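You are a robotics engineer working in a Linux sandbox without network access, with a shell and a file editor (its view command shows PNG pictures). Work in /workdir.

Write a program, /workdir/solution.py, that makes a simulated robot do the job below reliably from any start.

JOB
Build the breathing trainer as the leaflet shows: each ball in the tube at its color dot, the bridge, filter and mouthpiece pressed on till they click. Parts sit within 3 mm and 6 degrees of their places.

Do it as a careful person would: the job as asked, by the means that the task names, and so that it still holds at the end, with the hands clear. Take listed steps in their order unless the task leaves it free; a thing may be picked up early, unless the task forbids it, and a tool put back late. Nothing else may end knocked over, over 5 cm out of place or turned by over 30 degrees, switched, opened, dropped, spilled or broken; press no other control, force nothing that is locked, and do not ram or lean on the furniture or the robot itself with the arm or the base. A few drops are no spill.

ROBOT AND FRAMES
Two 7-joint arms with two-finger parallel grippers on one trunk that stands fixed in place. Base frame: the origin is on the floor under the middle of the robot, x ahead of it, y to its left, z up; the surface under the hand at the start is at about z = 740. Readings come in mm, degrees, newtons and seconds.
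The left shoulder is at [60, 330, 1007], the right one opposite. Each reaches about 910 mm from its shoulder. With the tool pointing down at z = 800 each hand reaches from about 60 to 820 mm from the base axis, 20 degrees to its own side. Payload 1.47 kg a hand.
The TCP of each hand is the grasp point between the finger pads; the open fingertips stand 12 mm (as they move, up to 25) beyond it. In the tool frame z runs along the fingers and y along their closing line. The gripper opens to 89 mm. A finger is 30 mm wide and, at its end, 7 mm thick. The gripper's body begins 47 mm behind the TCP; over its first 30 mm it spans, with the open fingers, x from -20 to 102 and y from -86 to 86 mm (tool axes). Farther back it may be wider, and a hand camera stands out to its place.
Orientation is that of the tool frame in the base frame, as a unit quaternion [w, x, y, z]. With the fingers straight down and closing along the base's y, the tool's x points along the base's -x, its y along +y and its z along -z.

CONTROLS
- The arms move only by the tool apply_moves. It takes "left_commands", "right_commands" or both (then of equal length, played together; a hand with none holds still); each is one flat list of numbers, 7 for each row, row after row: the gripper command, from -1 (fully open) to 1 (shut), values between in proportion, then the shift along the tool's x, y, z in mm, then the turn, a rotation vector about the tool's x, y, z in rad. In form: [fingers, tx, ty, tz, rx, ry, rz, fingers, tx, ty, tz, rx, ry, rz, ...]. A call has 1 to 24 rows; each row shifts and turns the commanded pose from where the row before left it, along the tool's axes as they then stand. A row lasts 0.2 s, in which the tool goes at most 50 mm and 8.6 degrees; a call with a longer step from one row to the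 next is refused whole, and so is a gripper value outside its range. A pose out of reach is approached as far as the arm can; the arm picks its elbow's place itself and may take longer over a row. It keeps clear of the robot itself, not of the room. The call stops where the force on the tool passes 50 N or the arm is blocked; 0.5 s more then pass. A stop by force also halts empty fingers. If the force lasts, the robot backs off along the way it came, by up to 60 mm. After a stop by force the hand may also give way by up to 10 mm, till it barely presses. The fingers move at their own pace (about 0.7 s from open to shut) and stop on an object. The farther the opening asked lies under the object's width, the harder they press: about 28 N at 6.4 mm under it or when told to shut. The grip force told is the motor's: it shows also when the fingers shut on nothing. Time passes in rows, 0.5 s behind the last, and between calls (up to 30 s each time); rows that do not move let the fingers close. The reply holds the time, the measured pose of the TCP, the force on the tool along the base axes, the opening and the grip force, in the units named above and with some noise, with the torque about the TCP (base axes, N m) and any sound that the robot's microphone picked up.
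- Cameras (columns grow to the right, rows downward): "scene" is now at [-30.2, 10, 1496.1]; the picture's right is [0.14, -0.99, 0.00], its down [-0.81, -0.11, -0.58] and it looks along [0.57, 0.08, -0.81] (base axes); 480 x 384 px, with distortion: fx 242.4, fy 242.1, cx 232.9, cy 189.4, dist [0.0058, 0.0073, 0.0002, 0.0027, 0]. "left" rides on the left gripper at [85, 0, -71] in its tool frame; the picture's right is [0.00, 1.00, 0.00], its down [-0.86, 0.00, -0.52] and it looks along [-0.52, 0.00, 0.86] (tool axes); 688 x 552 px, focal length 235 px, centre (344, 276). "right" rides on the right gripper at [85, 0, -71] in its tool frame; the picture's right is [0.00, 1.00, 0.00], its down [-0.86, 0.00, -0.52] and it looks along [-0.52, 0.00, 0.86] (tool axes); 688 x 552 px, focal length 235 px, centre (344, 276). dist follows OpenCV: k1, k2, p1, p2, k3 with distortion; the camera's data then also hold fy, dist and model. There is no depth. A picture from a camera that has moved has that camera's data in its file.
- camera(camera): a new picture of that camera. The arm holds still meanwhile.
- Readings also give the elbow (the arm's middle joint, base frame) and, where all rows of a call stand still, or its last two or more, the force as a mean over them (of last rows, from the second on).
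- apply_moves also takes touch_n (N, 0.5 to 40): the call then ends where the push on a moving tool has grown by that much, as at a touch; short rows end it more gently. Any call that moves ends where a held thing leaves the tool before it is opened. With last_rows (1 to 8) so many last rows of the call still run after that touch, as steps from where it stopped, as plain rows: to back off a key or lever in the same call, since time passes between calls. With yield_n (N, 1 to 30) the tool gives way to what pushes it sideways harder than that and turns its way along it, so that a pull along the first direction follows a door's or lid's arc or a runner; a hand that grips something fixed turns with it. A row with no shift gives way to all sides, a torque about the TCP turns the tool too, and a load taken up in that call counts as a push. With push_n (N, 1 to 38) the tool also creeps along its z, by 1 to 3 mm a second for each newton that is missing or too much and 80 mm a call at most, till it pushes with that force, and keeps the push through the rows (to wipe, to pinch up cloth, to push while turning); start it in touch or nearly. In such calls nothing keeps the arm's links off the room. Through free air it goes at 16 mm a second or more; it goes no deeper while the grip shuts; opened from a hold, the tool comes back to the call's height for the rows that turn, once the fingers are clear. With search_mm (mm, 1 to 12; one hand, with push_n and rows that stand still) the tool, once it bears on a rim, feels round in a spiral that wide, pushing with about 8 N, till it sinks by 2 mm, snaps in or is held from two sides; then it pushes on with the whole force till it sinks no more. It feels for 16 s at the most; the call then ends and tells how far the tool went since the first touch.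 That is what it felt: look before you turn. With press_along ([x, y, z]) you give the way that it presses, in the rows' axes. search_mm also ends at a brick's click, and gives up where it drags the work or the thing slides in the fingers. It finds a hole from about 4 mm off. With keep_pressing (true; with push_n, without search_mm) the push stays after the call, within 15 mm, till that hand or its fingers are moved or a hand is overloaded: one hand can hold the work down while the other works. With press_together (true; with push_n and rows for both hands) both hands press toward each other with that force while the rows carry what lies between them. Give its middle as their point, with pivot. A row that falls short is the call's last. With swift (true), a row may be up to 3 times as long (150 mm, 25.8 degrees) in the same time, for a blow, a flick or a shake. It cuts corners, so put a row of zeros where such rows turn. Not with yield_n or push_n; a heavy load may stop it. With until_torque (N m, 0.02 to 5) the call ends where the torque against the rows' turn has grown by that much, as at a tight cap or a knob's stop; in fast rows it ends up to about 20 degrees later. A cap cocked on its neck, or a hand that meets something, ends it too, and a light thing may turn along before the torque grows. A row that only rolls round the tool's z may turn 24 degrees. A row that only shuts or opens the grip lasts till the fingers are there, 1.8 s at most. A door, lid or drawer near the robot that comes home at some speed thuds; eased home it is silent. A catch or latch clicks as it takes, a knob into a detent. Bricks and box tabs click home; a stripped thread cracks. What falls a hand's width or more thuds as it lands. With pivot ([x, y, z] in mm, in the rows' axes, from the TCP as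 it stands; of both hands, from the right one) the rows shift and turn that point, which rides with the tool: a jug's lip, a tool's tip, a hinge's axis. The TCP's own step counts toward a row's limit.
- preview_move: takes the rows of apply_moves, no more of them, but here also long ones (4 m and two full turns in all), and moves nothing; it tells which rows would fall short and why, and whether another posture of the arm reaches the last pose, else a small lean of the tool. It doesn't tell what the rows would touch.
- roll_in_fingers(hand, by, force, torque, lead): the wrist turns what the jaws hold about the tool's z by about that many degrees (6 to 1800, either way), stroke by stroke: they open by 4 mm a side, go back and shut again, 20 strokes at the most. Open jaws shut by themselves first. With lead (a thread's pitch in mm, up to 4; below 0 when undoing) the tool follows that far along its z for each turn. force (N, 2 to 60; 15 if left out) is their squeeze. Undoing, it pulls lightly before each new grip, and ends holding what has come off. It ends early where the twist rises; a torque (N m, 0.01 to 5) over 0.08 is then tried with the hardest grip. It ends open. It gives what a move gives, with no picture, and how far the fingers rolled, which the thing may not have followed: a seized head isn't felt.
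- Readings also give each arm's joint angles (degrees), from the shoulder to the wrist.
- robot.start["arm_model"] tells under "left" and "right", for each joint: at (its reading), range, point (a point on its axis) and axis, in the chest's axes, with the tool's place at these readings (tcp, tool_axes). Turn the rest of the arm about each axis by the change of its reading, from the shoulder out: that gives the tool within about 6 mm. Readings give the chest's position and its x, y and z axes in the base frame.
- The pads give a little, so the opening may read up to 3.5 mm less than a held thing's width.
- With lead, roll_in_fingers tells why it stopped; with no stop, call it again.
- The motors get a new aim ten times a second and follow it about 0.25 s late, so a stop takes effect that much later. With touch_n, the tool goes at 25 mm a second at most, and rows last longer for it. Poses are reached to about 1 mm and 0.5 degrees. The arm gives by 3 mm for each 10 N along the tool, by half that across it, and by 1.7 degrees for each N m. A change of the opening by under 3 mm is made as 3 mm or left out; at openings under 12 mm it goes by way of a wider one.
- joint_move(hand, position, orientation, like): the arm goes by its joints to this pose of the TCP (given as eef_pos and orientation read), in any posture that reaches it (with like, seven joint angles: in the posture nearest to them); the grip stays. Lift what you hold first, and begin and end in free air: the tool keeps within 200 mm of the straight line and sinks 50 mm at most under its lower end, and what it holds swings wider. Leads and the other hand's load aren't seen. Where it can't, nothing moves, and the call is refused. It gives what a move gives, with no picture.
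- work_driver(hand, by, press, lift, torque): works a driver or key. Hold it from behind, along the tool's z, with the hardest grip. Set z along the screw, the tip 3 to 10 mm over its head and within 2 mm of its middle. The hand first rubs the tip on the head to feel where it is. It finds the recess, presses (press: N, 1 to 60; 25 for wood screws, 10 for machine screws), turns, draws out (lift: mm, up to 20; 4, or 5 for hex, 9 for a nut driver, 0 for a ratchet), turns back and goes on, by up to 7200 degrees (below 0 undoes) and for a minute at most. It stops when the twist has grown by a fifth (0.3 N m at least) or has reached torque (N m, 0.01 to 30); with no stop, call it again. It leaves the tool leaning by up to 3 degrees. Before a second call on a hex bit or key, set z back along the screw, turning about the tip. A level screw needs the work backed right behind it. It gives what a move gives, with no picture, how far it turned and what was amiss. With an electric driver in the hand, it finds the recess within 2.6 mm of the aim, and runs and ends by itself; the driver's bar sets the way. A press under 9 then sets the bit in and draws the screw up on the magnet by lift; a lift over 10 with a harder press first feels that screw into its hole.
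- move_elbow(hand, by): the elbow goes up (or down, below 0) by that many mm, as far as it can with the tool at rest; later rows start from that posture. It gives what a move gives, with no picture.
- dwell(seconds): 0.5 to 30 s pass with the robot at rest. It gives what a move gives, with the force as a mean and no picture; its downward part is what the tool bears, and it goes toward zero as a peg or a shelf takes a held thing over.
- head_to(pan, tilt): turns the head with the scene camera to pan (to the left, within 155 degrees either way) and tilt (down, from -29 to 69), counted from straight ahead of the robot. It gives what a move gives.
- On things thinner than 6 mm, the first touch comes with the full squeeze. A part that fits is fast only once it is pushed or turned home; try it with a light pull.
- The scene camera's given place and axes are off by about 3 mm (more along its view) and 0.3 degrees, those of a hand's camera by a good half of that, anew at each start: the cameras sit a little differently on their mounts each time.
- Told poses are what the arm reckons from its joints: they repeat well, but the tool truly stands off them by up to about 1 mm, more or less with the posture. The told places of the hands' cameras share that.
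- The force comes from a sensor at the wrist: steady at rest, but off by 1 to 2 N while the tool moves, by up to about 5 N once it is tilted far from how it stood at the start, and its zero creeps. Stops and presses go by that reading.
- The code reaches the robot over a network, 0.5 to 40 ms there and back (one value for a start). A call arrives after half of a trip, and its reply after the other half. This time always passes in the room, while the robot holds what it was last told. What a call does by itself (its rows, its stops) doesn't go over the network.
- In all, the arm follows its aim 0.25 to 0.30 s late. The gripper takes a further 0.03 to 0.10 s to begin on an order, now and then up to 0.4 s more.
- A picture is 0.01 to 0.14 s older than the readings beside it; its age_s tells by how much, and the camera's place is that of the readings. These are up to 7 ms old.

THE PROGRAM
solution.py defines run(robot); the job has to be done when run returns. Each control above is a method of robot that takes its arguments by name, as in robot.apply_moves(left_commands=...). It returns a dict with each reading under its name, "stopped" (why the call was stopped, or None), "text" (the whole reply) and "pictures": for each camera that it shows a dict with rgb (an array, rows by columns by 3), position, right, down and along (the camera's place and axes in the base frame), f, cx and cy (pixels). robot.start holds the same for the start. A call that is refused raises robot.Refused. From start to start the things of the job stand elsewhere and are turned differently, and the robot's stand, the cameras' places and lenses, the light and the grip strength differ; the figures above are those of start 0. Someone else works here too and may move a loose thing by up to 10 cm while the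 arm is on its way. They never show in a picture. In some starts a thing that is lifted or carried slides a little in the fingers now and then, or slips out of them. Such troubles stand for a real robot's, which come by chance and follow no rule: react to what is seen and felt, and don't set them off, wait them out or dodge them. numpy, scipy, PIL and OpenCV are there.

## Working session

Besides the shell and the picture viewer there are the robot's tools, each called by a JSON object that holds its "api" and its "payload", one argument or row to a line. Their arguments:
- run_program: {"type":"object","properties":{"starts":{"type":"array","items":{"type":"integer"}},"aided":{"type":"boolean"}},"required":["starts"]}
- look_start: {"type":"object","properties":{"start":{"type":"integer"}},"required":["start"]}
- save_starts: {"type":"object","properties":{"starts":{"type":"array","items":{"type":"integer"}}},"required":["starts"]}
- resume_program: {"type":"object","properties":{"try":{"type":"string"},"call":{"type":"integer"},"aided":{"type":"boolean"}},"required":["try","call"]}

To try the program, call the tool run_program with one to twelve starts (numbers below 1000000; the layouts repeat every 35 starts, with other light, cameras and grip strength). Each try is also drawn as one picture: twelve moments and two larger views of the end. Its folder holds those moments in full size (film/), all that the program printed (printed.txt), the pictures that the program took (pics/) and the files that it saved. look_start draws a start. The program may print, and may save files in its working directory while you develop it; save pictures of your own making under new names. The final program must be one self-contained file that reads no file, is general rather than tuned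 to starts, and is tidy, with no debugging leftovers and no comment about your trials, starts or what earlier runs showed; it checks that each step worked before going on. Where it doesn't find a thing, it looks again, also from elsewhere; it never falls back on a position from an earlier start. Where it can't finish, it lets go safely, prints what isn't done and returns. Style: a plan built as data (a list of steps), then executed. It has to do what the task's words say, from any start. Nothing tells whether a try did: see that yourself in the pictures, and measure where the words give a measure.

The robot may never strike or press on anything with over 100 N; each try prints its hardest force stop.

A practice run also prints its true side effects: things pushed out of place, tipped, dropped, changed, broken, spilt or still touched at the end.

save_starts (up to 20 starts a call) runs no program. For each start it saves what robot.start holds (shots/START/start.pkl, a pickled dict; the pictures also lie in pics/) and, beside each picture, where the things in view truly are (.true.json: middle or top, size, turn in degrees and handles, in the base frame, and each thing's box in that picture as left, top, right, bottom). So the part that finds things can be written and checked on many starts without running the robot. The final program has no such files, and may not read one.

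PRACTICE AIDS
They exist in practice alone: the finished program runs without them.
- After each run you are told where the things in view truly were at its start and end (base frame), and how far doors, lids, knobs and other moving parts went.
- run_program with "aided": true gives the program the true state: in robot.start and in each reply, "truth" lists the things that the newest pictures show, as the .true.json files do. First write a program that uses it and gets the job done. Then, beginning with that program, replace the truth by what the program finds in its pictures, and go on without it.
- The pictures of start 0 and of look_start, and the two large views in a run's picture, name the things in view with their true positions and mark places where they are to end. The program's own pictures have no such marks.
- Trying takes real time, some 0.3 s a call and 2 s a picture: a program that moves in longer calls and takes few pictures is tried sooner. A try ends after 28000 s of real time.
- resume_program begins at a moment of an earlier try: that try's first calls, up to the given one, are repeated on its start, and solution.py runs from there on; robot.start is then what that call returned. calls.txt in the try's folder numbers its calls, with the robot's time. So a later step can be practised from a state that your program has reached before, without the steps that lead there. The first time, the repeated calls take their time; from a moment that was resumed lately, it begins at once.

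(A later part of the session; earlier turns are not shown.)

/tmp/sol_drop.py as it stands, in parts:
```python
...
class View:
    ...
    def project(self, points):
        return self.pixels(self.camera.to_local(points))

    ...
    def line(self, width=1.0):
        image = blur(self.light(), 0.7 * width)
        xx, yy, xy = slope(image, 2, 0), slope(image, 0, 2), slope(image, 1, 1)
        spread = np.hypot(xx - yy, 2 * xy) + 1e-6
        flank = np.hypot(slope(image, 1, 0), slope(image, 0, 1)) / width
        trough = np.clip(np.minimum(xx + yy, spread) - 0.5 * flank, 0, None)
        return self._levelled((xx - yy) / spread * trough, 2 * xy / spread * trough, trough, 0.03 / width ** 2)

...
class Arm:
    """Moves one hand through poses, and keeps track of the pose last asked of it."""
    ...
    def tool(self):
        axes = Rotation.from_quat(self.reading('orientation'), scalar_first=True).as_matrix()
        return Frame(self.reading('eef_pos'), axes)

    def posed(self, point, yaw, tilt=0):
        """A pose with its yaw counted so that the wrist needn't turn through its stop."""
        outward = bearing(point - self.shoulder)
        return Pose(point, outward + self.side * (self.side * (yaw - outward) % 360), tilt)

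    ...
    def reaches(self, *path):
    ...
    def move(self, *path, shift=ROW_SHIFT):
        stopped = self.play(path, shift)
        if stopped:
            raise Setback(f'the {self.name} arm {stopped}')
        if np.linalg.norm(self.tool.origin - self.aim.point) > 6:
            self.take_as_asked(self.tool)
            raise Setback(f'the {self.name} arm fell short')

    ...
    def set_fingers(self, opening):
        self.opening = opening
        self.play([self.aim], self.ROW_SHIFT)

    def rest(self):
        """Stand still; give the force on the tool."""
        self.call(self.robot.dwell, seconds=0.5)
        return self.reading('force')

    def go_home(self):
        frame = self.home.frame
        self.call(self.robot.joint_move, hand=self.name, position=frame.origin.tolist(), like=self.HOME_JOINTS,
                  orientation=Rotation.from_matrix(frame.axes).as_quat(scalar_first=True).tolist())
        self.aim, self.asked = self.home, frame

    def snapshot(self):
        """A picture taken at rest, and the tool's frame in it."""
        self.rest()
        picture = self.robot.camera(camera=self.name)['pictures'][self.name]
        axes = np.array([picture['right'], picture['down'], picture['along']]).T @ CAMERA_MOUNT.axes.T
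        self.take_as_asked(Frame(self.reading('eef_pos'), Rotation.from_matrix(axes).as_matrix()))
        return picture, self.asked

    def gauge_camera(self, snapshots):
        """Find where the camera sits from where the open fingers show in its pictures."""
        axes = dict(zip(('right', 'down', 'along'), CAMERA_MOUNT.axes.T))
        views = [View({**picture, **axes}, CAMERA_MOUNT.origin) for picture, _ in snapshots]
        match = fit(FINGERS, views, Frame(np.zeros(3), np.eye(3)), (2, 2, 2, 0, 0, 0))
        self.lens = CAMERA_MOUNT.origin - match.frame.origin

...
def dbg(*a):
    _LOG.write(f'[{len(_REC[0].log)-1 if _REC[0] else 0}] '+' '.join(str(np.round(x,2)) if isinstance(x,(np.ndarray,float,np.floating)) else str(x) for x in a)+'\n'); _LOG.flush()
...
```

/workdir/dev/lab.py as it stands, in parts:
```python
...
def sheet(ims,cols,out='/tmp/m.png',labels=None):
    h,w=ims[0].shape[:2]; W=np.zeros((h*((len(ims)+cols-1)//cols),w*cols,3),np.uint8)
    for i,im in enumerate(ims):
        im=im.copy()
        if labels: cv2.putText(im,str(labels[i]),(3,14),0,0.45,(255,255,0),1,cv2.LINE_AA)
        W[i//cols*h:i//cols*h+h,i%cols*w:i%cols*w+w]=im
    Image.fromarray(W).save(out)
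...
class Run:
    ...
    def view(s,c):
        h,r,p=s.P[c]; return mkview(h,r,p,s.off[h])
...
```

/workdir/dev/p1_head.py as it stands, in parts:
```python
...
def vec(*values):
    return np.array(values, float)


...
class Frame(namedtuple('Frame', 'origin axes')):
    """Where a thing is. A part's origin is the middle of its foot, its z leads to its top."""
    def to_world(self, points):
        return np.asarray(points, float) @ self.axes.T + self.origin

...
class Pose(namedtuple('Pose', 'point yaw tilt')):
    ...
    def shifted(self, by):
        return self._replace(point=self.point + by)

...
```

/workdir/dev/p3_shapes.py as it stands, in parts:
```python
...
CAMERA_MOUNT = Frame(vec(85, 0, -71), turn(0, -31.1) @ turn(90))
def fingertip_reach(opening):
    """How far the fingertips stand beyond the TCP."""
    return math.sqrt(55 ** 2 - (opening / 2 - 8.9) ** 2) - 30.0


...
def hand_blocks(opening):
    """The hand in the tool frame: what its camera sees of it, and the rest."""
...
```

{"api": "run_program", "payload": {
  "starts": [339,342,346]
}}

```text
start 339: the program ran to its end; ended at 620 s after 478 calls; force stops 0; side effects: none; picture: runs/029_start339/film.png
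truly, at the start (base frame, mm): air tube middle [634.0, 60.0, 754.0], turned -92.0 degrees; float ball middle [377.0, -289.0, 760.0], turned -123.0 degrees; air tube middle [470.0, 190.0, 801.0], turned -90.0 degrees; float ball middle [322.0, 169.0, 760.0], turned -148.0 degrees; air tube middle [394.0, 137.0, 801.0], turned 114.0 degrees; float ball middle [368.0, -145.0, 760.0], turned 32.0 degrees; top bridge middle [355.0, -10.0, 759.0], turned -90.0 degrees; air filter middle [455.0, -170.0, 768.0], turned -90.0 degrees; hose mouthpiece middle [608.0, -197.0, 758.0], turned 37.0 degrees; trainer base middle [458.0, -30.0, 809.0], turned -90.0 degrees; trainer kit board middle [440.0, -30.0, 750.0], turned -90.0 degrees; day cup middle [510.0, -424.0, 755.0], turned -90.0 degrees; day cup middle [580.0, -403.0, 755.0], turned -90.0 degrees; timer battery middle [660.0, -417.0, 769.0], turned -90.0 degrees; breathing trainer leaflet middle [812.0, 50.0, 873.0], turned -99.0 degrees
truly, at the end (base frame, mm): air tube middle [481.0, -9.0, 817.0], turned 165.0 degrees; float ball middle [480.0, -7.0, 776.0], turned -41.0 degrees; air tube middle [481.0, -77.0, 817.0], turned -75.0 degrees; float ball middle [480.0, -42.0, 776.0], turned 124.0 degrees; air tube middle [481.0, -43.0, 817.0], turned 145.0 degrees; float ball middle [482.0, -76.0, 776.0], turned 69.0 degrees; top bridge middle [481.0, -26.0, 873.0], turned -89.0 degrees; air filter middle [437.0, 25.0, 785.0], turned 91.0 degrees; hose mouthpiece middle [437.0, 26.0, 834.0], turned -90.0 degrees; day cup middle [510.0, -424.0, 755.0], turned -90.0 degrees; day cup middle [510.0, -497.0, 755.0], turned -90.0 degrees; day cup middle [580.0, -403.0, 755.0], turned -90.0 degrees; day cup middle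 [580.0, -475.0, 755.0], turned -90.0 degrees; day cup middle [510.0, -570.0, 755.0], turned -90.0 degrees; day cup middle [580.0, -547.0, 755.0], turned -90.0 degrees; timer battery middle [660.0, -417.0, 769.0], turned -90.0 degrees
bridge on the tubes: the bridge is not where it was
filter on the port: something is in the way of the right hand

start 342: the program ran to its end; ended at 531 s after 389 calls; force stops 0; side effects: none; picture: runs/029_start342/film.png
truly, at the start (base frame, mm): air tube middle [629.0, 68.0, 754.0], turned 90.0 degrees; float ball middle [329.0, -203.0, 760.0], turned 145.0 degrees; air tube middle [449.0, 176.0, 801.0], turned -30.0 degrees; float ball middle [406.0, 189.0, 760.0], turned 98.0 degrees; air tube middle [425.0, 120.0, 801.0], turned -90.0 degrees; float ball middle [292.0, -70.0, 751.0], turned -165.0 degrees; top bridge middle [355.0, -10.0, 759.0], turned -90.0 degrees; air filter middle [455.0, -170.0, 768.0], turned -90.0 degrees; hose mouthpiece middle [505.0, -196.0, 762.0], turned 115.0 degrees; trainer base middle [458.0, -30.0, 809.0], turned -90.0 degrees; trainer kit board middle [440.0, -30.0, 750.0], turned -90.0 degrees; breathing trainer leaflet middle [788.0, -123.0, 873.0], turned -110.0 degrees; day cup middle [510.0, -424.0, 755.0], turned -90.0 degrees; day cup middle [580.0, -403.0, 755.0], turned -90.0 degrees; timer battery middle [660.0, -417.0, 769.0], turned -90.0 degrees
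truly, at the end (base frame, mm): air tube middle [481.0, -49.0, 817.0], turned 177.0 degrees; float ball middle [481.0, -13.0, 776.0], turned -156.0 degrees; air tube middle [480.0, -82.0, 818.0], turned -17.0 degrees; float ball middle [480.0, -49.0, 776.0], turned 37.0 degrees; air tube middle [482.0, -14.0, 817.0], turned -60.0 degrees; float ball middle [480.0, -83.0, 776.0], turned -163.0 degrees; top bridge middle [481.0, -31.0, 873.0], turned -91.0 degrees; air filter middle [439.0, 21.0, 785.0], turned 119.0 degrees; hose mouthpiece middle [439.0, 21.0, 834.0], turned -90.0 degrees; day cup middle [510.0, -424.0, 755.0], turned -90.0 degrees; day cup middle [510.0, -497.0, 755.0], turned -90.0 degrees; day cup middle [580.0, -403.0, 755.0], turned -90.0 degrees; day cup middle [580.0, -475.0, 755.0], turned -90.0 degrees; day cup middle [510.0, -570.0, 755.0], turned -90.0 degrees; day cup middle [580.0, -547.0, 755.0], turned -90.0 degrees; timer battery middle [660.0, -417.0, 769.0], turned -90.0 degrees

start 346: the program ran to its end; ended at 565 s after 416 calls; force stops 0; side effects: none; picture: runs/029_start346/film.png
truly, at the start (base frame, mm): air tube middle [593.0, 168.0, 754.0], turned -90.0 degrees; float ball middle [286.0, -223.0, 760.0], turned 2.0 degrees; air tube middle [420.0, 240.0, 801.0], turned -90.0 degrees; float ball middle [293.0, 206.0, 760.0], turned 32.0 degrees; air tube middle [375.0, 170.0, 801.0], turned -90.0 degrees; float ball middle [266.0, -85.0, 760.0], turned -148.0 degrees; top bridge middle [310.0, 16.0, 759.0], turned -87.0 degrees; air filter middle [402.0, -164.0, 768.0], turned -177.0 degrees; hose mouthpiece middle [497.0, -233.0, 762.0], turned 15.0 degrees; breathing trainer leaflet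 middle [733.0, -80.0, 873.0], turned -101.0 degrees; trainer base middle [408.0, 20.0, 809.0], turned -90.0 degrees; trainer kit board middle [390.0, 20.0, 750.0], turned -90.0 degrees; day cup middle [530.0, -353.0, 755.0], turned -90.0 degrees; timer battery middle [610.0, -367.0, 769.0], turned -90.0 degrees; day cup middle [460.0, -374.0, 755.0], turned -90.0 degrees; battery block middle [610.0, -390.0, 749.0], turned -90.0 degrees
truly, at the end (base frame, mm): air tube middle [434.0, 9.0, 817.0], turned -12.0 degrees; float ball middle [432.0, 45.0, 776.0], turned 141.0 degrees; air tube middle [436.0, -25.0, 818.0], turned -87.0 degrees; float ball middle [434.0, 10.0, 776.0], turned 6.0 degrees; air tube middle [432.0, 43.0, 818.0], turned -56.0 degrees; float ball middle [437.0, -24.0, 776.0], turned -53.0 degrees; top bridge middle [433.0, 26.0, 873.0], turned -87.0 degrees; air filter middle [386.0, 74.0, 785.0], turned 22.0 degrees; hose mouthpiece middle [386.0, 75.0, 834.0], turned -89.0 degrees; day cup middle [460.0, -374.0, 755.0], turned -90.0 degrees; day cup middle [460.0, -447.0, 755.0], turned -90.0 degrees; day cup middle [530.0, -353.0, 755.0], turned -90.0 degrees; day cup middle [530.0, -425.0, 755.0], turned -90.0 degrees; day cup middle [460.0, -520.0, 755.0], turned -90.0 degrees; day cup middle [530.0, -497.0, 755.0], turned -90.0 degrees; timer battery middle [610.0, -367.0, 769.0], turned -90.0 degrees
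```

```bash
cd /workdir && grep -n -B14 -A12 "SETBACK" runs/029_start339/dbg.txt | cut -c1-230 | sed -n 1,70p; echo; grep -n -B8 -A8 "SETBACK" runs/027_start251/dbg.txt | cut -c1-230
```

```text
145-[277] grasp green ball right cost 0.01 [ 367.08 -144.77  776.96] -60.0 0 38 [ 0.    0.   16.96] refused 0
146-[279] travel right [ 367.08 -144.77  821.96] -60.0 0 [  5.2  -6.6  26.5 150.7   5.   35.4 -92.6]
147-[281] hover green ball [ 367.93 -143.9   760.  ] 0.0 0.0 shift 1.21 score 0.72
148-[282] grasp green ball right cost 0.01 [ 367.93 -143.9   776.96] -60.0 0 38 [ 0.    0.   16.96] refused 0
149-[284] travel right [ 367.93 -143.9   822.  ] -60.0 0 [  5.2  -6.5  26.4 150.5   4.9  35.3 -92.5]
150-[286] closed 21.3 [-0.83  0.4   1.44] [-3.1  0.2  7.4]
151-[287] stance [np.float64(170.419823219612)]
152-[288] travel right [442.36 -80.8  913.4 ] 0.45 0.0 [   8.5    1.3   24.6  124.8   -0.4   54.1 -147.4]
153-[291] base [460.32 -27.93 749.  ] 0.63 0.76
154-[300] seated green ball in its tube 45.61 0.82
155-[301] travel right [ 350. -360. 1050.] -60 0 [ -14.4  -36.8    6.3  135.3    3.5   81.6 -130.1]
156-[303] grasp bridge left cost 0.54 [354.81  -9.69 778.54] 89.63 0 48 [ 0.    0.   14.54] refused 0
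157-[305] travel left [354.81  -9.69 823.54] 89.63 0 [  6.6  12.4  42.8 131.6 -13.4  39.9 -31.3]
158-[307] hover bridge [374.04 -14.68 759.5 ] 10.16 0.0 shift 19.87 score 0.15
159:[307] SETBACK the bridge is not where it was
160-[311] travel left [ 379.98   80.11 1000.  ] 35.0 0 [   0.9  -16.    33.5  125.1    9.4   68.6 -115.2]
161-[315] travel left [ 439.98  230.11 1000.  ] 35.0 0 [  -5.3  -16.8   17.8  127.9    5.6   68.3 -135.3]
162-[318] travel left [ 350.  360. 1050.] 60 0 [ -15.4  -37.8    6.6  136.1    4.5   81.4 -130.5]
163-[322] travel right [ 379.98 -139.89 1000.  ] -35.0 0 [  12.4  -20.8   15.9  131.4    6.2   69.  -120. ]
164-[326] travel right [ 439.98 -289.89 1000.  ] -35.0 0 [   3.2  -18.3    2.8  129.9    0.8   68.1 -139.6]
165-[328] base [460.59 -28.7  749.  ] 0.64 0.7
166-[328]   found mouthpiece [ 423.   -213.09  791.5 ] 0.0 0.52
167-[328]   found bridge [382.86 -94.39 759.5 ] 0.0 0.59
168-[328]   found filter [ 458.19 -168.4   768.5 ] 0.0 0.56
169-[328] survey [('mouthpiece', [423.0, -213.0, 792.0], 0), ('bridge', [383.0, -94.0, 760.0], 0), ('filter', [458.0, -168.0, 768.0], 0)]
170-[329] grasp bridge right cost 30.81 [382.86 -94.39 778.54] -89.75 0 40 [ 0.    0.   14.54] refused 0
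171-[331] travel right [382.86 -94.39 823.54] -89.75 0 [  7.9   1.1  28.  142.4  -0.5  36.7 -54.1]
--
179-[344] base [461.03 -27.14 749.  ] 0.82 0.7
180-[348] thread [0. 0. 0.] short 1.36 off [-0.91 -0.57] F [ 0.2 -0.6  0.3] 
181-[349] push 6.06 [-0.6 -1.   3.6] 
182-[350] push 5.66 [-1.1 -2.   8.1] 
183-[351] push 5.46 [-2.3 -3.1 11.5] 
184-[352] push 5.16 [-2.1 -2.5 14.4] 
185-[353] push 4.56 [-3.4 -2.9 18. ] heard: snap
186-[355] eased [0.4 0.7 1.2]
187-[361] seated bridge on the tubes [-0.35  0.67  0.  ] -0.03 0.56
188-[362] grasp filter right cost 16.24 [ 461.74 -168.4   802.65] -180.0 10 38 [ 0.    0.   20.46] refused 0
189-[364] travel right [ 461.74 -168.4   873.09] -180.0 10 [  5.3   7.4  15.4 123.2   1.7  59.2  19.6]
190-[366] hover filter [ 459.52 -168.68  768.5 ] 0.0 0.0 shift 1.36 score 0.67
191-[367] grasp filter right cost 7.74 [ 463.89 -168.68  779.81] -180.0 22 54 [ 0.    0.   11.66] refused 0
192-[369] travel right [ 463.89 -168.68  873.8 ] -180.0 22 [  4.6  16.3  14.8 111.4   3.2  73.5  17.9]
193:[370] SETBACK something is in the way of the right hand
194-[374] travel right [ 382.24 -139.34 1000.  ] -35.0 0 [  19.8  -19.9    9.6  131.1    3.6   68.6 -117.6]
195-[378] travel right [ 442.24 -289.34 1000.  ] -35.0 0 [  11.8  -17.5   -5.3  129.1   -1.5   68.4 -137.7]
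196-[381] travel right [ 350. -360. 1050.] -60 0 [   1.9  -37.4   -5.8  135.9   -3.4   81.4 -122.2]
197-[385] travel left [ 382.24   80.66 1000.  ] 35.0 0 [  12.2  -14.    23.3  124.5    5.8   68.6 -112.1]
198-[389] travel left [ 442.24  230.66 1000.  ] 35.0 0 [   5.   -15.7    8.4  127.6    2.8   67.9 -132.8]
199-[391] base [460.81 -27.06 749.  ] 0.37 0.71
200-[391]   found mouthpiece [ 423.15 -212.99  791.5 ] 0.0 0.49
201-[391]   found filter [ 458.5  -168.48  768.5 ] 0.0 0.56
202-[391] survey [('mouthpiece', [423.0, -213.0, 792.0], 0), ('filter', [458.0, -168.0, 768.0], 0)]
203-[392] travel left [ 350.  360. 1050.] 60 0 [  -6.   -37.3    0.1  136.     0.    81.1 -126.2]
204-[394] grasp filter right cost 16.24 [ 462.05 -168.48  802.65] -180.0 10 38 [ 0.    0.   20.46] refused 0
205-[396] travel right [ 462.05 -168.48  873.09] -180.0 10 [-13.9   8.4  35.  123.4  -1.2  59.2  21.9]

135-[254] eased [0.2 0.5 3.6]
136-[260] seated bridge on the tubes [0.34 0.46 0.  ] -1.02 0.42
137-[261] travel left [ 350.  360. 1050.] 60 0 [  -9.4  -37.2    2.3  135.7    1.7   81.5 -127.7]
138-[263] grasp filter right cost 4.82 [ 400.77 -121.36  779.81] 0.0 22 54 [ 0.    0.   11.66] refused 0
139-[265] travel right [ 400.77 -121.36  824.81] 0.0 22 [  -0.4   -6.3   32.4  155.9  -36.8   13.5 -112.7]
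140-[267] hover filter [ 404.82 -120.97  768.5 ] 0.0 0.0 shift 0.5 score 0.57
141-[268] grasp filter right cost 1.65 [ 400.45 -120.97  779.81] 0.0 22 62 [ 0.    0.   11.66] refused 0
142-[270] travel right [ 400.45 -120.97  825.3 ] 0.0 22 [  -0.4   -6.3   32.1  155.9  -36.7   13.3 -113.1]
143:[271] SETBACK something is in the way of the right hand
144-[275] travel right [ 329.83  -91.09 1000.  ] -35.0 0 [  16.9  -24.9   21.6  133.9    9.3   69.3 -111.9]
145-[279] travel right [ 389.83 -241.09 1000.  ] -35.0 0 [   8.1  -26.3    5.7  136.5    2.9   69.8 -132.6]
146-[282] travel right [ 350. -360. 1050.] -60 0 [  -3.4  -37.1   -1.8  135.5   -1.2   81.7 -124.6]
147-[286] travel left [ 329.83  128.91 1000.  ] 35.0 0 [  10.2  -29.5   22.4  137.    11.3   71.3 -118.9]
148-[290] travel left [ 389.83  278.91 1000.  ] 35.0 0 [   1.6  -28.     6.1  137.6    2.9   70.1 -139. ]
149-[292] base [408.85  17.89 749.  ] -0.08 0.72
150-[292]   found mouthpiece [ 389.84 -205.3   791.5 ] 0.0 0.46
151-[292]   found filter [ 404.84 -121.36  768.5 ] 0.0 0.67
```

```bash
cd /workdir && cat dev/calls.py; cat dev/raw.py; cat dev/lab.py | head -80
```

```text
# calls.py run from to
from lab import *
d=glob.glob(f'/workdir/runs/{sys.argv[1]}*')[0]
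log=pickle.load(open(d+'/rec.pkl','rb'))
for i in range(int(sys.argv[2]),min(len(log),int(sys.argv[3])+1)):
    n,k,r=log[i]
    h='left' if 'left_commands' in k or k.get('hand')=='left' or k.get('camera')=='left' else 'right' if 'right_commands' in k or k.get('hand')=='right' or k.get('camera')=='right' else globals().get('h','left')
    if isinstance(r,tuple): print(i,n,r); continue
    rows=len(k.get(h+'_commands',[]))//7
    if n=='preview_move': print(i,n,r['text'][:150].replace('\n',' ')); continue
    if h+'_eef_pos' not in r: print(i,n,k); continue
    print(i,n[:5],h[0],rows,{a:b for a,b in k.items() if 'commands' not in a and a not in('like','position','orientation','hand')},'t',r['time'],r[h+'_eef_pos'],'F',r[h+'_force'],'M',r[h+'_moment'],'w',r[h+'_width'],r[h+'_gripper_force'],r['stopped'] or '',[l for l in r['text'].splitlines() if l.startswith('heard')] or '')
# raw.py run cols scale crop(x0,y0,x1,y1 in upright picture or -) calls...
from lab import *
d=glob.glob(f'/workdir/runs/{sys.argv[1]}*')[0]; cols=int(sys.argv[2]); sc=float(sys.argv[3]); crop=sys.argv[4]
log,P=load(d); P={c:p for c,h,r,p in P}; ims=[]
for c in map(int,sys.argv[5:]):
    im=P[c]['rgb']; im=im if 'dist' in P[c] else im[::-1,::-1]
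    if crop!='-': x0,y0,x1,y1=map(int,crop.split(',')); im=im[y0:y1,x0:x1]
    ims.append(cv2.resize(np.ascontiguousarray(im),None,fx=sc,fy=sc,interpolation=cv2.INTER_CUBIC if sc>1 else cv2.INTER_AREA))
sheet(ims,cols,labels=sys.argv[5:])
# offline bench: loads the solution parts into one namespace
import sys,glob,os
sys.path.insert(0,'/workdir/dev')
from data import *
def dbg(*a): pass
for _f in sorted(glob.glob('/workdir/dev/p[0-9]_*.py')): exec(compile(open(_f).read(),_f,'exec'))
np.set_printoptions(suppress=True,linewidth=200,precision=2)
CAM_AXES=np.array([[0,1,0],[-0.856,0,-0.517],[-0.517,0,0.856]]).T
def overlay(view,items,centre=None,size=120,sc=4,base=None):
    """items: [(shape,frame)] -> zoomed picture, turned 180"""
    if centre is None:
        uv=items[0][0].placed(view,items[0][1].origin[None],items[0][1].axes[None])[0][0]; centre=(uv.min(0)+uv.max(0))/2
    c=np.round(centre).astype(int); o=c-size//2
    src=view.rgb() if base is None else base
    src=src*(0.6+0.4*view.clear[...,None])
    im=cv2.warpAffine(np.clip(src,0,255).astype(np.uint8),np.array([[sc,0,-o[0]*sc],[0,sc,-o[1]*sc]],float),(int(size*sc),int(size*sc)),flags=cv2.INTER_CUBIC)
    for sh,fr in items:
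        uv,run,shown=[a[0] for a in sh.placed(view,fr.origin[None],fr.axes[None])]
        for p,s,cue,w in zip(uv,shown,sh.cues,sh.weight):
            if s>0.5: cv2.circle(im,tuple(np.round((p-o)*sc*16).astype(int).tolist()),20,(255,0,255) if cue in('edge','line') else (0,255,0) if w>0 else (255,80,0),-1,cv2.LINE_AA,4)
    return np.ascontiguousarray(im[::-1,::-1])
def sheet(ims,cols,out='/tmp/m.png',labels=None):
    h,w=ims[0].shape[:2]; W=np.zeros((h*((len(ims)+cols-1)//cols),w*cols,3),np.uint8)
    for i,im in enumerate(ims):
        im=im.copy()
        if labels: cv2.putText(im,str(labels[i]),(3,14),0,0.45,(255,255,0),1,cv2.LINE_AA)
        W[i//cols*h:i//cols*h+h,i%cols*w:i%cols*w+w]=im
    Image.fromarray(W).save(out)
I0=Frame(np.zeros(3),np.eye(3))
def toolview(p):
    q=dict(p); q['right'],q['down'],q['along']=CAMERA_MOUNT.axes.T
    return View(q,CAMERA_MOUNT.origin)
def gauge(pics): return -fit(FINGERS,[toolview(p) for p in pics],I0,[2,2,2,0,0,0]).frame.origin
def mkview(h,r,p,off):
    cam=np.array([p['right'],p['down'],p['along']]).T
    tool=Frame(np.array(r[h+'_eef_pos']),cam@CAMERA_MOUNT.axes.T)
    v=View(p,tool.to_world(CAMERA_MOUNT.origin+off)); v.tool=tool; v.hand=h; v.width=r[h+'_width']
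    for b in hand_blocks(round(r[h+'_width']))[0]: v.hide(tool.to_world(b))
    return v
import pickle
def views5(s,h):
    b,L=pickle.load(open(f'/workdir/runs/005_start{s}/log.pkl','rb')); L=[x for x in L if x[0]==h]
    off=gauge([p for _,_,p in L[:4]]); return Frame(vec(b[0],b[1],749),np.eye(3)),[mkview(*x,off) for x in L]
def views8(s):
    log,P=load(f'/workdir/runs/008_start{s}'); out={}
    for h in ('left','right'):
        L=[x[1:] for x in P if x[1]==h]; off=gauge([p for _,_,p in L[:2]]); out[h]=[mkview(*x,off) for x in L]; out[h+'off']=off
    out['scene']=View(P[0][3],P[0][3]['position']); return out
S8=(36,38,40,44,46,59,62,64,66,68)
THINGS={t.name:t for t in (BOARD,LEAFLET,BASE,TUBE,BRIDGE,FILTER,MOUTHPIECE,*BALLS.values())}
class Run:
    def __init__(s,key):
        s.dir=glob.glob(f'/workdir/runs/{key}*')[0]; s.log,P=load(s.dir); s.P={c:(h,r,p) for c,h,r,p in P}; s.off={}
        for l in open(s.dir+'/dbg.txt'):
            w=l.replace('[',' ').replace(']',' ').split()
            if len(w)>2 and w[1]=='lens': s.off[w[2]]=vec(*map(float,w[3:6]))
        f=s.dir+'/fits.pkl'; s.fits=pickle.load(open(f,'rb')) if os.path.exists(f) else []
    def view(s,c):
        h,r,p=s.P[c]; return mkview(h,r,p,s.off[h])
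    def tool(s,c):
        h,r,p=s.P[c]; return s.view(c).tool
```

```bash
cd /workdir && dev/py dev/calls.py 029_start339 364 372 | cut -c1-300; sed -n 205,225p runs/029_start339/dbg.txt | cut -c1-200; echo; dev/py dev/calls.py 027_start251 266 273 | cut -c1-300;  sed -n 152,170p runs/027_start251/dbg.txt | cut -c1-200; dev/py dev/raw.py 029_start339 2 1 - 366 378
```

```text
364 apply r 14 {} t 479.7 [463.1, -168.1, 873.0] F [-0.3, 1.2, 0.7] M [-0.16, -0.06, 0.04] w 38.5 0.2  
365 dwell r 0 {'seconds': 0.5} t 480.7 [463.0, -168.4, 873.8] F [-0.6, 1.5, 1.0] M [-0.2, -0.08, 0.03] w 38.5 0.0  
366 camera {'camera': 'right'}
367 preview_move every row is in reach
368 apply r 1 {} t 481.7 [463.0, -168.4, 873.8] F [-0.6, 1.5, 1.0] M [-0.21, -0.08, 0.04] w 54.2 0.0  
369 apply r 3 {} t 482.9 [463.8, -169.5, 873.4] F [-0.6, 2.2, 1.3] M [-0.29, -0.14, 0.12] w 54.2 0.0  
370 apply r 19 {'touch_n': 5} t 485.6 [464.6, -168.9, 828.1] F [-0.2, 1.1, 0.9] M [-0.23, -0.09, 0.04] w 54.2 0.1 stopped in row 11 (right hand): the force on the tool changed by as much as was asked; the commanded pose now lies on the row's line, as far along as the tool got 
371 apply r 3 {} t 486.8 [463.8, -168.3, 853.2] F [-0.4, 2.0, 0.6] M [-0.26, -0.05, 0.1] w 54.2 0.1  
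372 apply r 1 {} t 487.9 [463.9, -168.2, 853.2] F [-0.3, 2.0, 0.4] M [-0.26, -0.03, 0.1] w 88.5 0.0  
[396] travel right [ 462.05 -168.48  873.09] -180.0 10 [-13.9   8.4  35.  123.4  -1.2  59.2  21.9]
[398] hover filter [ 459.4  -168.74  768.5 ] 0.0 0.0 shift 0.94 score 0.66
[399] grasp filter right cost 16.24 [ 462.95 -168.74  802.65] -180.0 10 38 [ 0.    0.   20.46] refused 0
[401] travel right [ 462.95 -168.74  873.3 ] -180.0 10 [-13.7   8.3  35.  123.5  -1.4  58.7  22.1]
[403] closed 20.6 [-0.15 -0.26  0.95] [-0.4  1.3  1.3]
[404] stance [np.float64(1.5167399410394267), np.float64(6.184303898299925), np.float64(7.349376902061341)]
[406] travel right [428.08  23.73 941.1 ] 0.37 10.0 [ -10.5    8.4   59.3  117.7  -18.8   52.6 -121.4]
[409] in hand filter foot off [0.62 0.08 0.27] turn [-0.   -0.28 -0.  ] score 0.17 0.19 w 20.6 
[409] base [460.66 -26.76 749.  ] 0.82 0.73
[413] in hand filter foot off [-0.73 -0.07  0.18] turn [0.   0.49 0.  ] score 0.18 0.18 w 20.6 
[413] base [461.27 -26.99 749.  ] 0.86 0.71
[417] thread [0. 0. 0.] short 11.06 off [0.1  0.52] F [0.  0.  0.3] 
[418] push 5.36 [-0.1  0.1  0.4] 
[419] push 4.56 [-0.1  0.1  0.4] 
[420] push 2.06 [-0.2  0.   0.5] 
[421] push 1.06 [0.  0.3 0.5] 
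[422] push -1.14 [-0.3  0.1  0.7] 
[423] push 6.86 [-0.7 -0.4  4.7] 
[424] push 6.56 [-1.7 -0.9  8.2] 
[425] push 6.46 [-2.8 -2.3 12.5] 
[426] push 6.36 [-3.  -3.  17.7] 

266 dwell l 0 {'seconds': 0.5} t 346.5 [350.0, 359.9, 1049.9] F [0.8, -0.5, 0.3] M [0.06, 0.14, 0.0] w 88.7 0.1  
267 camera {'camera': 'right'}
268 preview_move every row is in reach
269 apply r 1 {} t 347.7 [399.7, -120.6, 825.3] F [-0.3, -0.6, -0.6] M [0.1, -0.07, 0.04] w 62.1 0.0  
270 apply r 3 {} t 348.9 [400.7, -121.4, 825.6] F [-0.2, -0.7, -0.6] M [0.12, -0.05, 0.05] w 62.1 0.0  
271 apply r 10 {'touch_n': 5} t 351.6 [400.8, -120.6, 787.2] F [-0.1, -0.6, -0.5] M [0.09, -0.02, 0.04] w 62.1 0.1 stopped in row 10 (right hand): the force on the tool changed by as much as was asked; the commanded pose now lies on the row's line, as far along as the tool got 
272 apply r 3 {} t 352.7 [399.6, -121.2, 812.2] F [-0.4, -0.7, -0.6] M [0.12, -0.06, 0.04] w 62.1 0.0  
273 apply r 1 {} t 353.9 [400.4, -120.9, 811.9] F [-0.3, -0.7, -0.7] M [0.11, -0.08, 0.05] w 88.7 0.2  
[292] survey [('mouthpiece', [390.0, -205.0, 792.0], 0), ('filter', [405.0, -121.0, 768.0], 0)]
[293] travel left [ 350.  360. 1050.] 60 0 [  -8.5  -36.7    1.5  135.5    1.3   81.6 -127.5]
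[295] grasp filter right cost 5.34 [ 405.97 -125.58  779.81] -255.0 22 62 [ 0.    0.   11.66] refused 0
[298] travel right [ 405.97 -125.58  824.81] -255.0 22 [-26.5   1.9  48.9 143.4  34.8  38.   69.1]
[300] hover filter [ 405.27 -121.13  768.5 ] 0.0 0.0 shift 0.49 score 0.61
[301] grasp filter right cost 3.17 [ 406.4  -125.35  779.81] -255.0 22 62 [ 0.    0.   11.66] refused 0
[303] travel right [ 406.4  -125.35  825.1 ] -255.0 22 [-26.5   1.9  48.8 143.4  34.8  37.9  69. ]
[305] closed 45.6 [ 0.6  -0.35 -0.01] [ 0.3 -1.6 -0.1]
[306] stance [np.float64(1.4246992735354667), np.float64(25.50672023544727), np.float64(7.257221789505367)]
[308] travel right [375.06  68.93 917.36] -0.08 22.0 [-20.6  34.5  89.2 122.  -63.8  64.8 -80.7]
[311] in hand filter foot off [-0.13  0.06  0.39] turn [-0.07 -0.03 -0.  ] score 0.45 0.46 w 45.6 
[311] base [410.   17.6 749. ] 0.18 0.69
[314] in hand filter foot off [-0.5  -0.06 -0.07] turn [-0.04  0.6  -0.  ] score 0.41 0.41 w 45.6 
[314] base [410.25  17.35 749.  ] 0.19 0.63
[318] thread [0. 0. 0.] short 12.16 off [-0.04  0.34] F [-0.1  0.   0.1] 
[319] push 7.46 [-0.1  0.4  2. ] 
[320] push 6.96 [-0.5  0.7  3.8] 
[321] push 3.56 [-1.   2.2  0.7] 
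[322] push 2.26 [-0.2  0.3  0.1] Traceback (most recent call last):
  File "/workdir/dev/raw.py", line 6, in <module>
    im=P[c]['rgb']; im=im if 'dist' in P[c] else im[::-1,::-1]
       ~^^^
KeyError: 378
```

View /tmp/m.png

```text
The path /tmp/m.png does not exist. Please provide a valid path.
```

```bash
cd /workdir && cat dev/exp.sh; cat dev/rec.py; cat dev/data.py | head -30; grep -n "def hide" -A12 dev/p2_vision.py
```

```text
#!/bin/bash
# exp.sh file : solution.py = parts + file (which defines run) + recorder
cd /workdir; cat dev/p[0-9]_*.py $1 dev/rec.py > solution.py


# ---- dev only: record calls
import pickle as _pk, traceback as _tb, time as _tm
class _Rec:
    def __init__(s,robot):
        s._r=robot; s.start=robot.start; s.Refused=robot.Refused; s.log=[('start',{},s._strip(robot.start))]
    def _strip(s,r):
        o=dict(r); o['pictures']={k:{a:b for a,b in v.items() if a!='rgb'} for k,v in r.get('pictures',{}).items()}
        return o
    def __getattr__(s,n):
        f=getattr(s._r,n)
        def call(**k):
            try: r=f(**k)
            except s.Refused as e:
                s.log.append((n,k,('refused',str(e)))); raise
            s.log.append((n,k,s._strip(r))); return r
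        return call
_LOG=open('dbg.txt','w')
_REC=[None]
def dbg(*a):
    _LOG.write(f'[{len(_REC[0].log)-1 if _REC[0] else 0}] '+' '.join(str(np.round(x,2)) if isinstance(x,(np.ndarray,float,np.floating)) else str(x) for x in a)+'\n'); _LOG.flush()
np.set_printoptions(suppress=True,linewidth=200)
_FITS=[]
_fit=fit
def fit(shape,views,guess,*a,**k):
    m=_fit(shape,views,guess,*a,**k)
    if True:
        name=[t.name for t in (BOARD,LEAFLET,BASE,TUBE,BRIDGE,FILTER,MOUTHPIECE,*BALLS.values()) if any(r.shape is shape for r in t.rests)]
        _FITS.append((len(_REC[0].log)-1,name[0] if name else '',len(views),tuple(views[-1].camera),tuple(guess),tuple(m.frame),m.score))
    return m
_run=run
def run(robot):
    r=_Rec(robot); _REC[0]=r; t=_tm.time()
    try: _run(r)
    except Exception:
        dbg(_tb.format_exc()); raise
    finally:
        dbg('wall',_tm.time()-t,'cpu',_tm.process_time())
        _pk.dump(r.log,open('rec.pkl','wb')); _pk.dump(_FITS,open('fits.pkl','wb'))
import pickle,glob,json,os,numpy as np
from PIL import Image
def load(d):
    """list of (call index, hand, last reading, picture dict with rgb)"""
    log=pickle.load(open(d+'/rec.pkl','rb'))
    files=sorted((f for f in glob.glob(d+'/pics/*.png') if not os.path.basename(f).startswith('000_')),key=lambda f:int(os.path.basename(f).split('_')[0]))
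    out=[];last=log[0][2];k=0
    for i,(n,kw,r) in enumerate(log):
        if i==0 or isinstance(r,tuple): continue
        if n=='camera':
            h=kw['camera']; p=dict(r['pictures'][h])
            assert files[k].endswith(h+'.png'),(files[k],h)
            p['rgb']=np.array(Image.open(files[k]).convert('RGB')); p['file']=files[k]; k+=1
            out.append((i,h,last,p))
        elif 'left_eef_pos' in r: last=r
    return log,out
def truth(start):
    T={}
    for f in glob.glob(f'/workdir/shots/{start%35}/pics/*scene.true.json'):
        for t in json.load(open(f))['things']: T.setdefault(t['name'],[]).append(t)
    return T
def truth(start):
    seen={}
    for f in glob.glob(f'/workdir/shots/{start%35}/pics/*.true.json'):
        for t in json.load(open(f))['things']: seen[t['name'],tuple(t['centre'])]=t
    for d in glob.glob(f'/workdir/runs/008_start*'):
        if int(d.split('start')[1])%35==start%35:
            for n,k,r in pickle.load(open(d+'/rec.pkl','rb')):
                if isinstance(r,dict):
                    for t in r.get('truth',[]):
69:    def hide(self, points, clear=0):
70-        """Leave out what lies behind the hull of these points, or take it in again."""
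71-        hull = self.hull(points)
72-        cv2.fillConvexPoly(self.clear, hull, clear)
73-        cv2.polylines(self.clear, [hull], True, clear, 5)
74-
75-    @staticmethod
76-    def sample(image, uv):
77-        flat = uv.reshape(-1, 2)
78-        rows = np.concatenate([flat, np.zeros((-len(flat) % 1024, 2), np.float32)])
79-        values = cv2.remap(image, rows.reshape(-1, 1024, 2), None, cv2.INTER_LINEAR)
80-        return values.reshape(len(rows), -1)[:len(flat)].reshape(uv.shape[:-1] + image.shape[2:])
81-
```

```bash
cd /workdir && cat > dev/x_hand.py <<'E'

def run(robot):
    L,R=Arm(robot,'left'),Arm(robot,'right')
    L.go_home(); R.go_home()
    s=[R.snapshot()]; R.gauge_camera(s); dbg('lens','right',R.lens-CAMERA_MOUNT.origin)
    for yaw in (90,180):
        pl=L.posed(vec(450,90,1020),yaw); dbg(pl,L.reaches(pl)); L.move(pl)
        if yaw==90:
            pr=R.posed(vec(450,-70,1075),90,55); dbg(pr,R.reaches(pr)); R.move(pr.shifted(vec(0,-120,0)),pr)
        for o in ((88.7,70,54,38,22,0) if yaw==90 else (88.7,38)):
            L.set_fingers(o); L.rest(); dbg('left',o,L.width,L.tool.origin,L.tool.axes.ravel())
            R.snapshot()
        L.set_fingers(88.7)
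        if yaw==90:
            pr=pr.shifted(vec(0,-50,0)); R.move(pr)
E
bash dev/exp.sh dev/x_hand.py
```

```text
(no output)
```

{"api": "run_program", "payload": {
  "starts": [36],
  "aided": true
}}

```text
start 36: the program ran to its end; ended at 51 s after 46 calls; force stops 0; side effects: none; picture: runs/030_start36/film.png
truly, at the start (base frame, mm): air tube middle [454.0, 241.0, 801.0], turned -141.0 degrees; float ball middle [215.0, -108.0, 751.0], turned 139.0 degrees; air tube middle [402.0, 323.0, 801.0], turned -161.0 degrees; float ball middle [340.0, 332.0, 760.0], turned 158.0 degrees; air tube middle [379.0, 244.0, 801.0], turned -8.0 degrees; float ball middle [240.0, -6.0, 751.0], turned -37.0 degrees; top bridge middle [310.0, 120.0, 759.0], turned 81.0 degrees; air filter middle [405.0, -20.0, 768.0], turned -90.0 degrees; hose mouthpiece middle [500.0, -52.0, 762.0], turned 55.0 degrees; trainer base middle [408.0, 120.0, 809.0], turned -90.0 degrees; trainer kit board middle [390.0, 120.0, 750.0], turned -90.0 degrees; day cup middle [460.0, -274.0, 755.0], turned -90.0 degrees; breathing trainer leaflet middle [706.0, 42.0, 873.0], turned -105.0 degrees; day cup middle [530.0, -253.0, 755.0], turned -90.0 degrees; timer battery middle [610.0, -267.0, 769.0], turned -90.0 degrees; day cup middle [460.0, -347.0, 755.0], turned -90.0 degrees
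truly, at the end (base frame, mm): air tube middle [454.0, 241.0, 801.0], turned -141.0 degrees; float ball middle [215.0, -108.0, 751.0], turned 139.0 degrees; air tube middle [402.0, 323.0, 801.0], turned -161.0 degrees; float ball middle [340.0, 332.0, 760.0], turned 158.0 degrees; air tube middle [379.0, 244.0, 801.0], turned -8.0 degrees; float ball middle [240.0, -6.0, 751.0], turned -37.0 degrees; top bridge middle [310.0, 120.0, 759.0], turned 81.0 degrees; air filter middle [405.0, -20.0, 768.0], turned -90.0 degrees; hose mouthpiece middle [500.0, -52.0, 762.0], turned 55.0 degrees; trainer base middle [408.0, 120.0, 809.0], turned -90.0 degrees; trainer kit board middle [390.0, 120.0, 750.0], turned -90.0 degrees; breathing trainer leaflet middle [706.0, 42.0, 873.0], turned -105.0 degrees; day cup middle [460.0, -274.0, 755.0], turned -90.0 degrees; day cup middle [530.0, -253.0, 755.0], turned -90.0 degrees; timer battery middle [610.0, -267.0, 769.0], turned -90.0 degrees; day cup middle [530.0, -325.0, 755.0], turned -90.0 degrees
```

```bash
cd /workdir && cat runs/030_start36/dbg.txt | cut -c1-200; cat > dev/hand_look.py <<'E'
from lab import *
R=Run('030_start36'); ims=[]
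C=sorted(R.P)[1:]
for c in C:
    h,r,p=R.P[c]; v=R.view(c)
    L=Frame(np.array(r['left_eef_pos']),Rotation.from_quat(r['left_orientation'],scalar_first=True).as_matrix())
    im=cv2.resize(p['rgb'],None,fx=2,fy=2,interpolation=cv2.INTER_CUBIC)
    a,b=hand_blocks(round(r['left_width']))
    for blk in a+b:
        uv=v.project(L.to_world(blk)); hull=cv2.convexHull(((uv+0.25)*2*16).astype(np.int32)); cv2.polylines(im,[hull],True,(255,0,255),1,cv2.LINE_AA,4)
    u=(v.project(L.to_world([(0,0,-60)]))[0]*2).astype(int); print(c,r['left_width'],u)
    im=cv2.getRectSubPix(im,(560,520),(float(u[0]),float(u[1])))
    ims.append(np.ascontiguousarray(im[::-1,::-1]))
sheet([ims[i] for i in (0,2,3,4,6,7)],3)
E
dev/py dev/hand_look.py
```

```text
[4] lens right [ 0.14 -0.2  -2.15]
[5] Pose(point=array([ 450.,   90., 1020.]), yaw=90.0, tilt=0) True
[7] Pose(point=array([ 450.,  -70., 1075.]), yaw=-270.0, tilt=55) True
[11] left 88.7 88.9 [ 450.4   89.8 1020.2] [-0. -1.  0. -1.  0. -0.  0. -0. -1.]
[15] left 70 70.0 [ 450.5   89.8 1019.2] [-0. -1.  0. -1.  0. -0.  0. -0. -1.]
[19] left 54 53.9 [ 450.5   89.8 1019.2] [-0. -1.  0. -1.  0. -0.  0. -0. -1.]
[23] left 38 38.1 [ 450.3   89.9 1019.4] [-0. -1.  0. -1.  0. -0.  0. -0. -1.]
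[27] left 22 22.0 [ 450.3   89.9 1019.4] [-0. -1.  0. -1.  0. -0.  0. -0. -1.]
[31] left 0 0.0 [ 450.3   89.9 1019.4] [-0. -1.  0. -1.  0. -0.  0. -0. -1.]
[36] Pose(point=array([ 450.,   90., 1020.]), yaw=180.0, tilt=0) True
[39] left 88.7 88.9 [ 450.1   89.9 1019.4] [ 1. -0.  0. -0. -1.  0.  0. -0. -1.]
[43] left 38 38.5 [ 450.1   89.9 1019.4] [ 1. -0.  0. -0. -1.  0.  0. -0. -1.]
[46] wall 44.5 cpu 0.65
13 88.9 [685 640]
17 70.0 [685 638]
21 53.9 [685 638]
25 38.1 [685 638]
29 22.0 [685 638]
33 0.0 [685 638]
41 88.9 [686 631]
45 38.5 [686 631]
```

View /tmp/m.png

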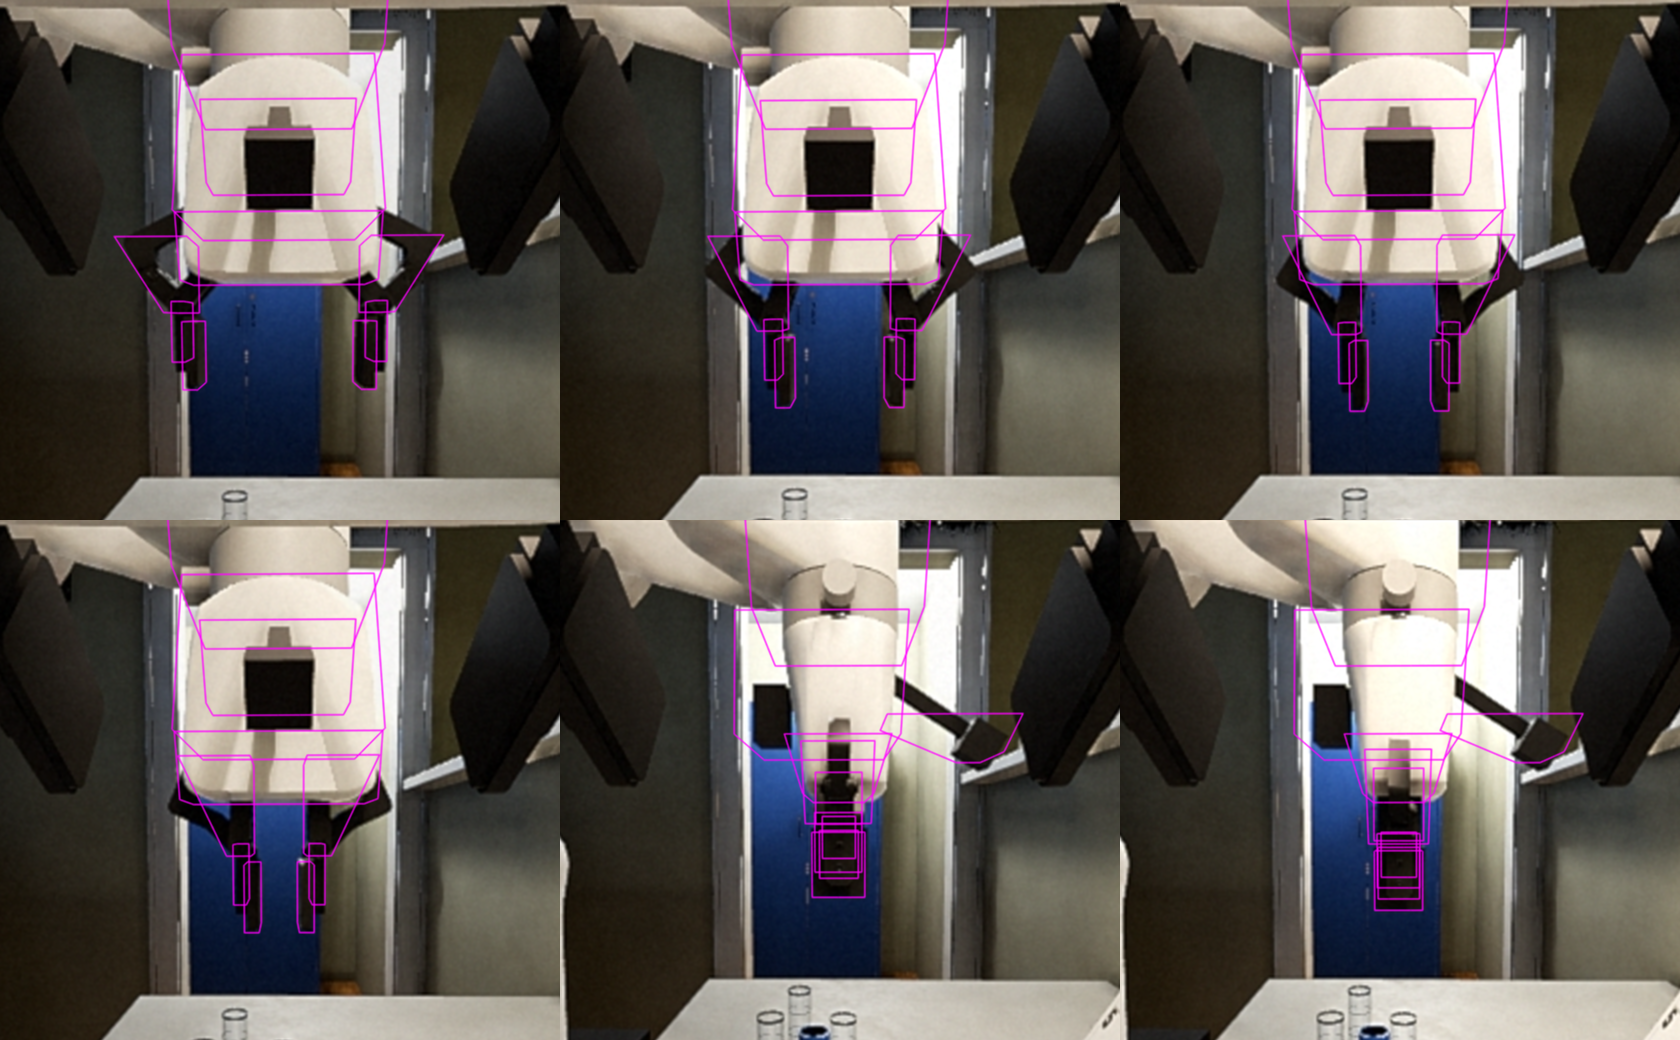

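```bash
cd /workdir && cat > dev/hand_look2.py <<'E'
from lab import *
R=Run('030_start36'); ims=[]
S=4
for c in sorted(R.P)[1:7]:
    h,r,p=R.P[c]; v=R.view(c)
    L=Frame(np.array(r['left_eef_pos']),Rotation.from_quat(r['left_orientation'],scalar_first=True).as_matrix())
    ys=np.arange(-10,100,1/S); zs=np.arange(-110,30,1/S)
    G=np.stack(np.broadcast_arrays(0,ys[None,:],zs[:,None]),-1)
    uv=v.project(L.to_world(G)).astype(np.float32)
    im=cv2.remap(p['rgb'],uv,None,cv2.INTER_CUBIC); im=(255*(im/255.)**0.5).astype(np.uint8)
    px=lambda y,z:(int((y+10)*S),int((z+110)*S))
    for y in range(0,100,10): cv2.line(im,px(y,-110),px(y,30),(0,200,0),1); cv2.putText(im,str(y),px(y,28),0,0.4,(255,255,0))
    for z in range(-100,30,10): cv2.line(im,px(-10,z),px(100,z),(0,200,0),1); cv2.putText(im,str(z),px(-10,z),0,0.4,(255,255,0))
    a,b=hand_blocks(round(r['left_width']))
    for blk in a+b[:1]:
        cv2.polylines(im,[cv2.convexHull(np.array([px(y,z) for _,y,z in blk],np.int32))],True,(255,0,255),1,cv2.LINE_AA)
    ims.append(im); print(r['left_width'],fingertip_reach(r['left_width']))
sheet(ims,3)
E
dev/py dev/hand_look2.py
```

```text
88.9 11.966623643080936
70.0 18.412704944053687
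53.9 21.953801593338675
38.1 24.05531888722885
22.0 24.959894468603196
0.0 24.275132427291233
```

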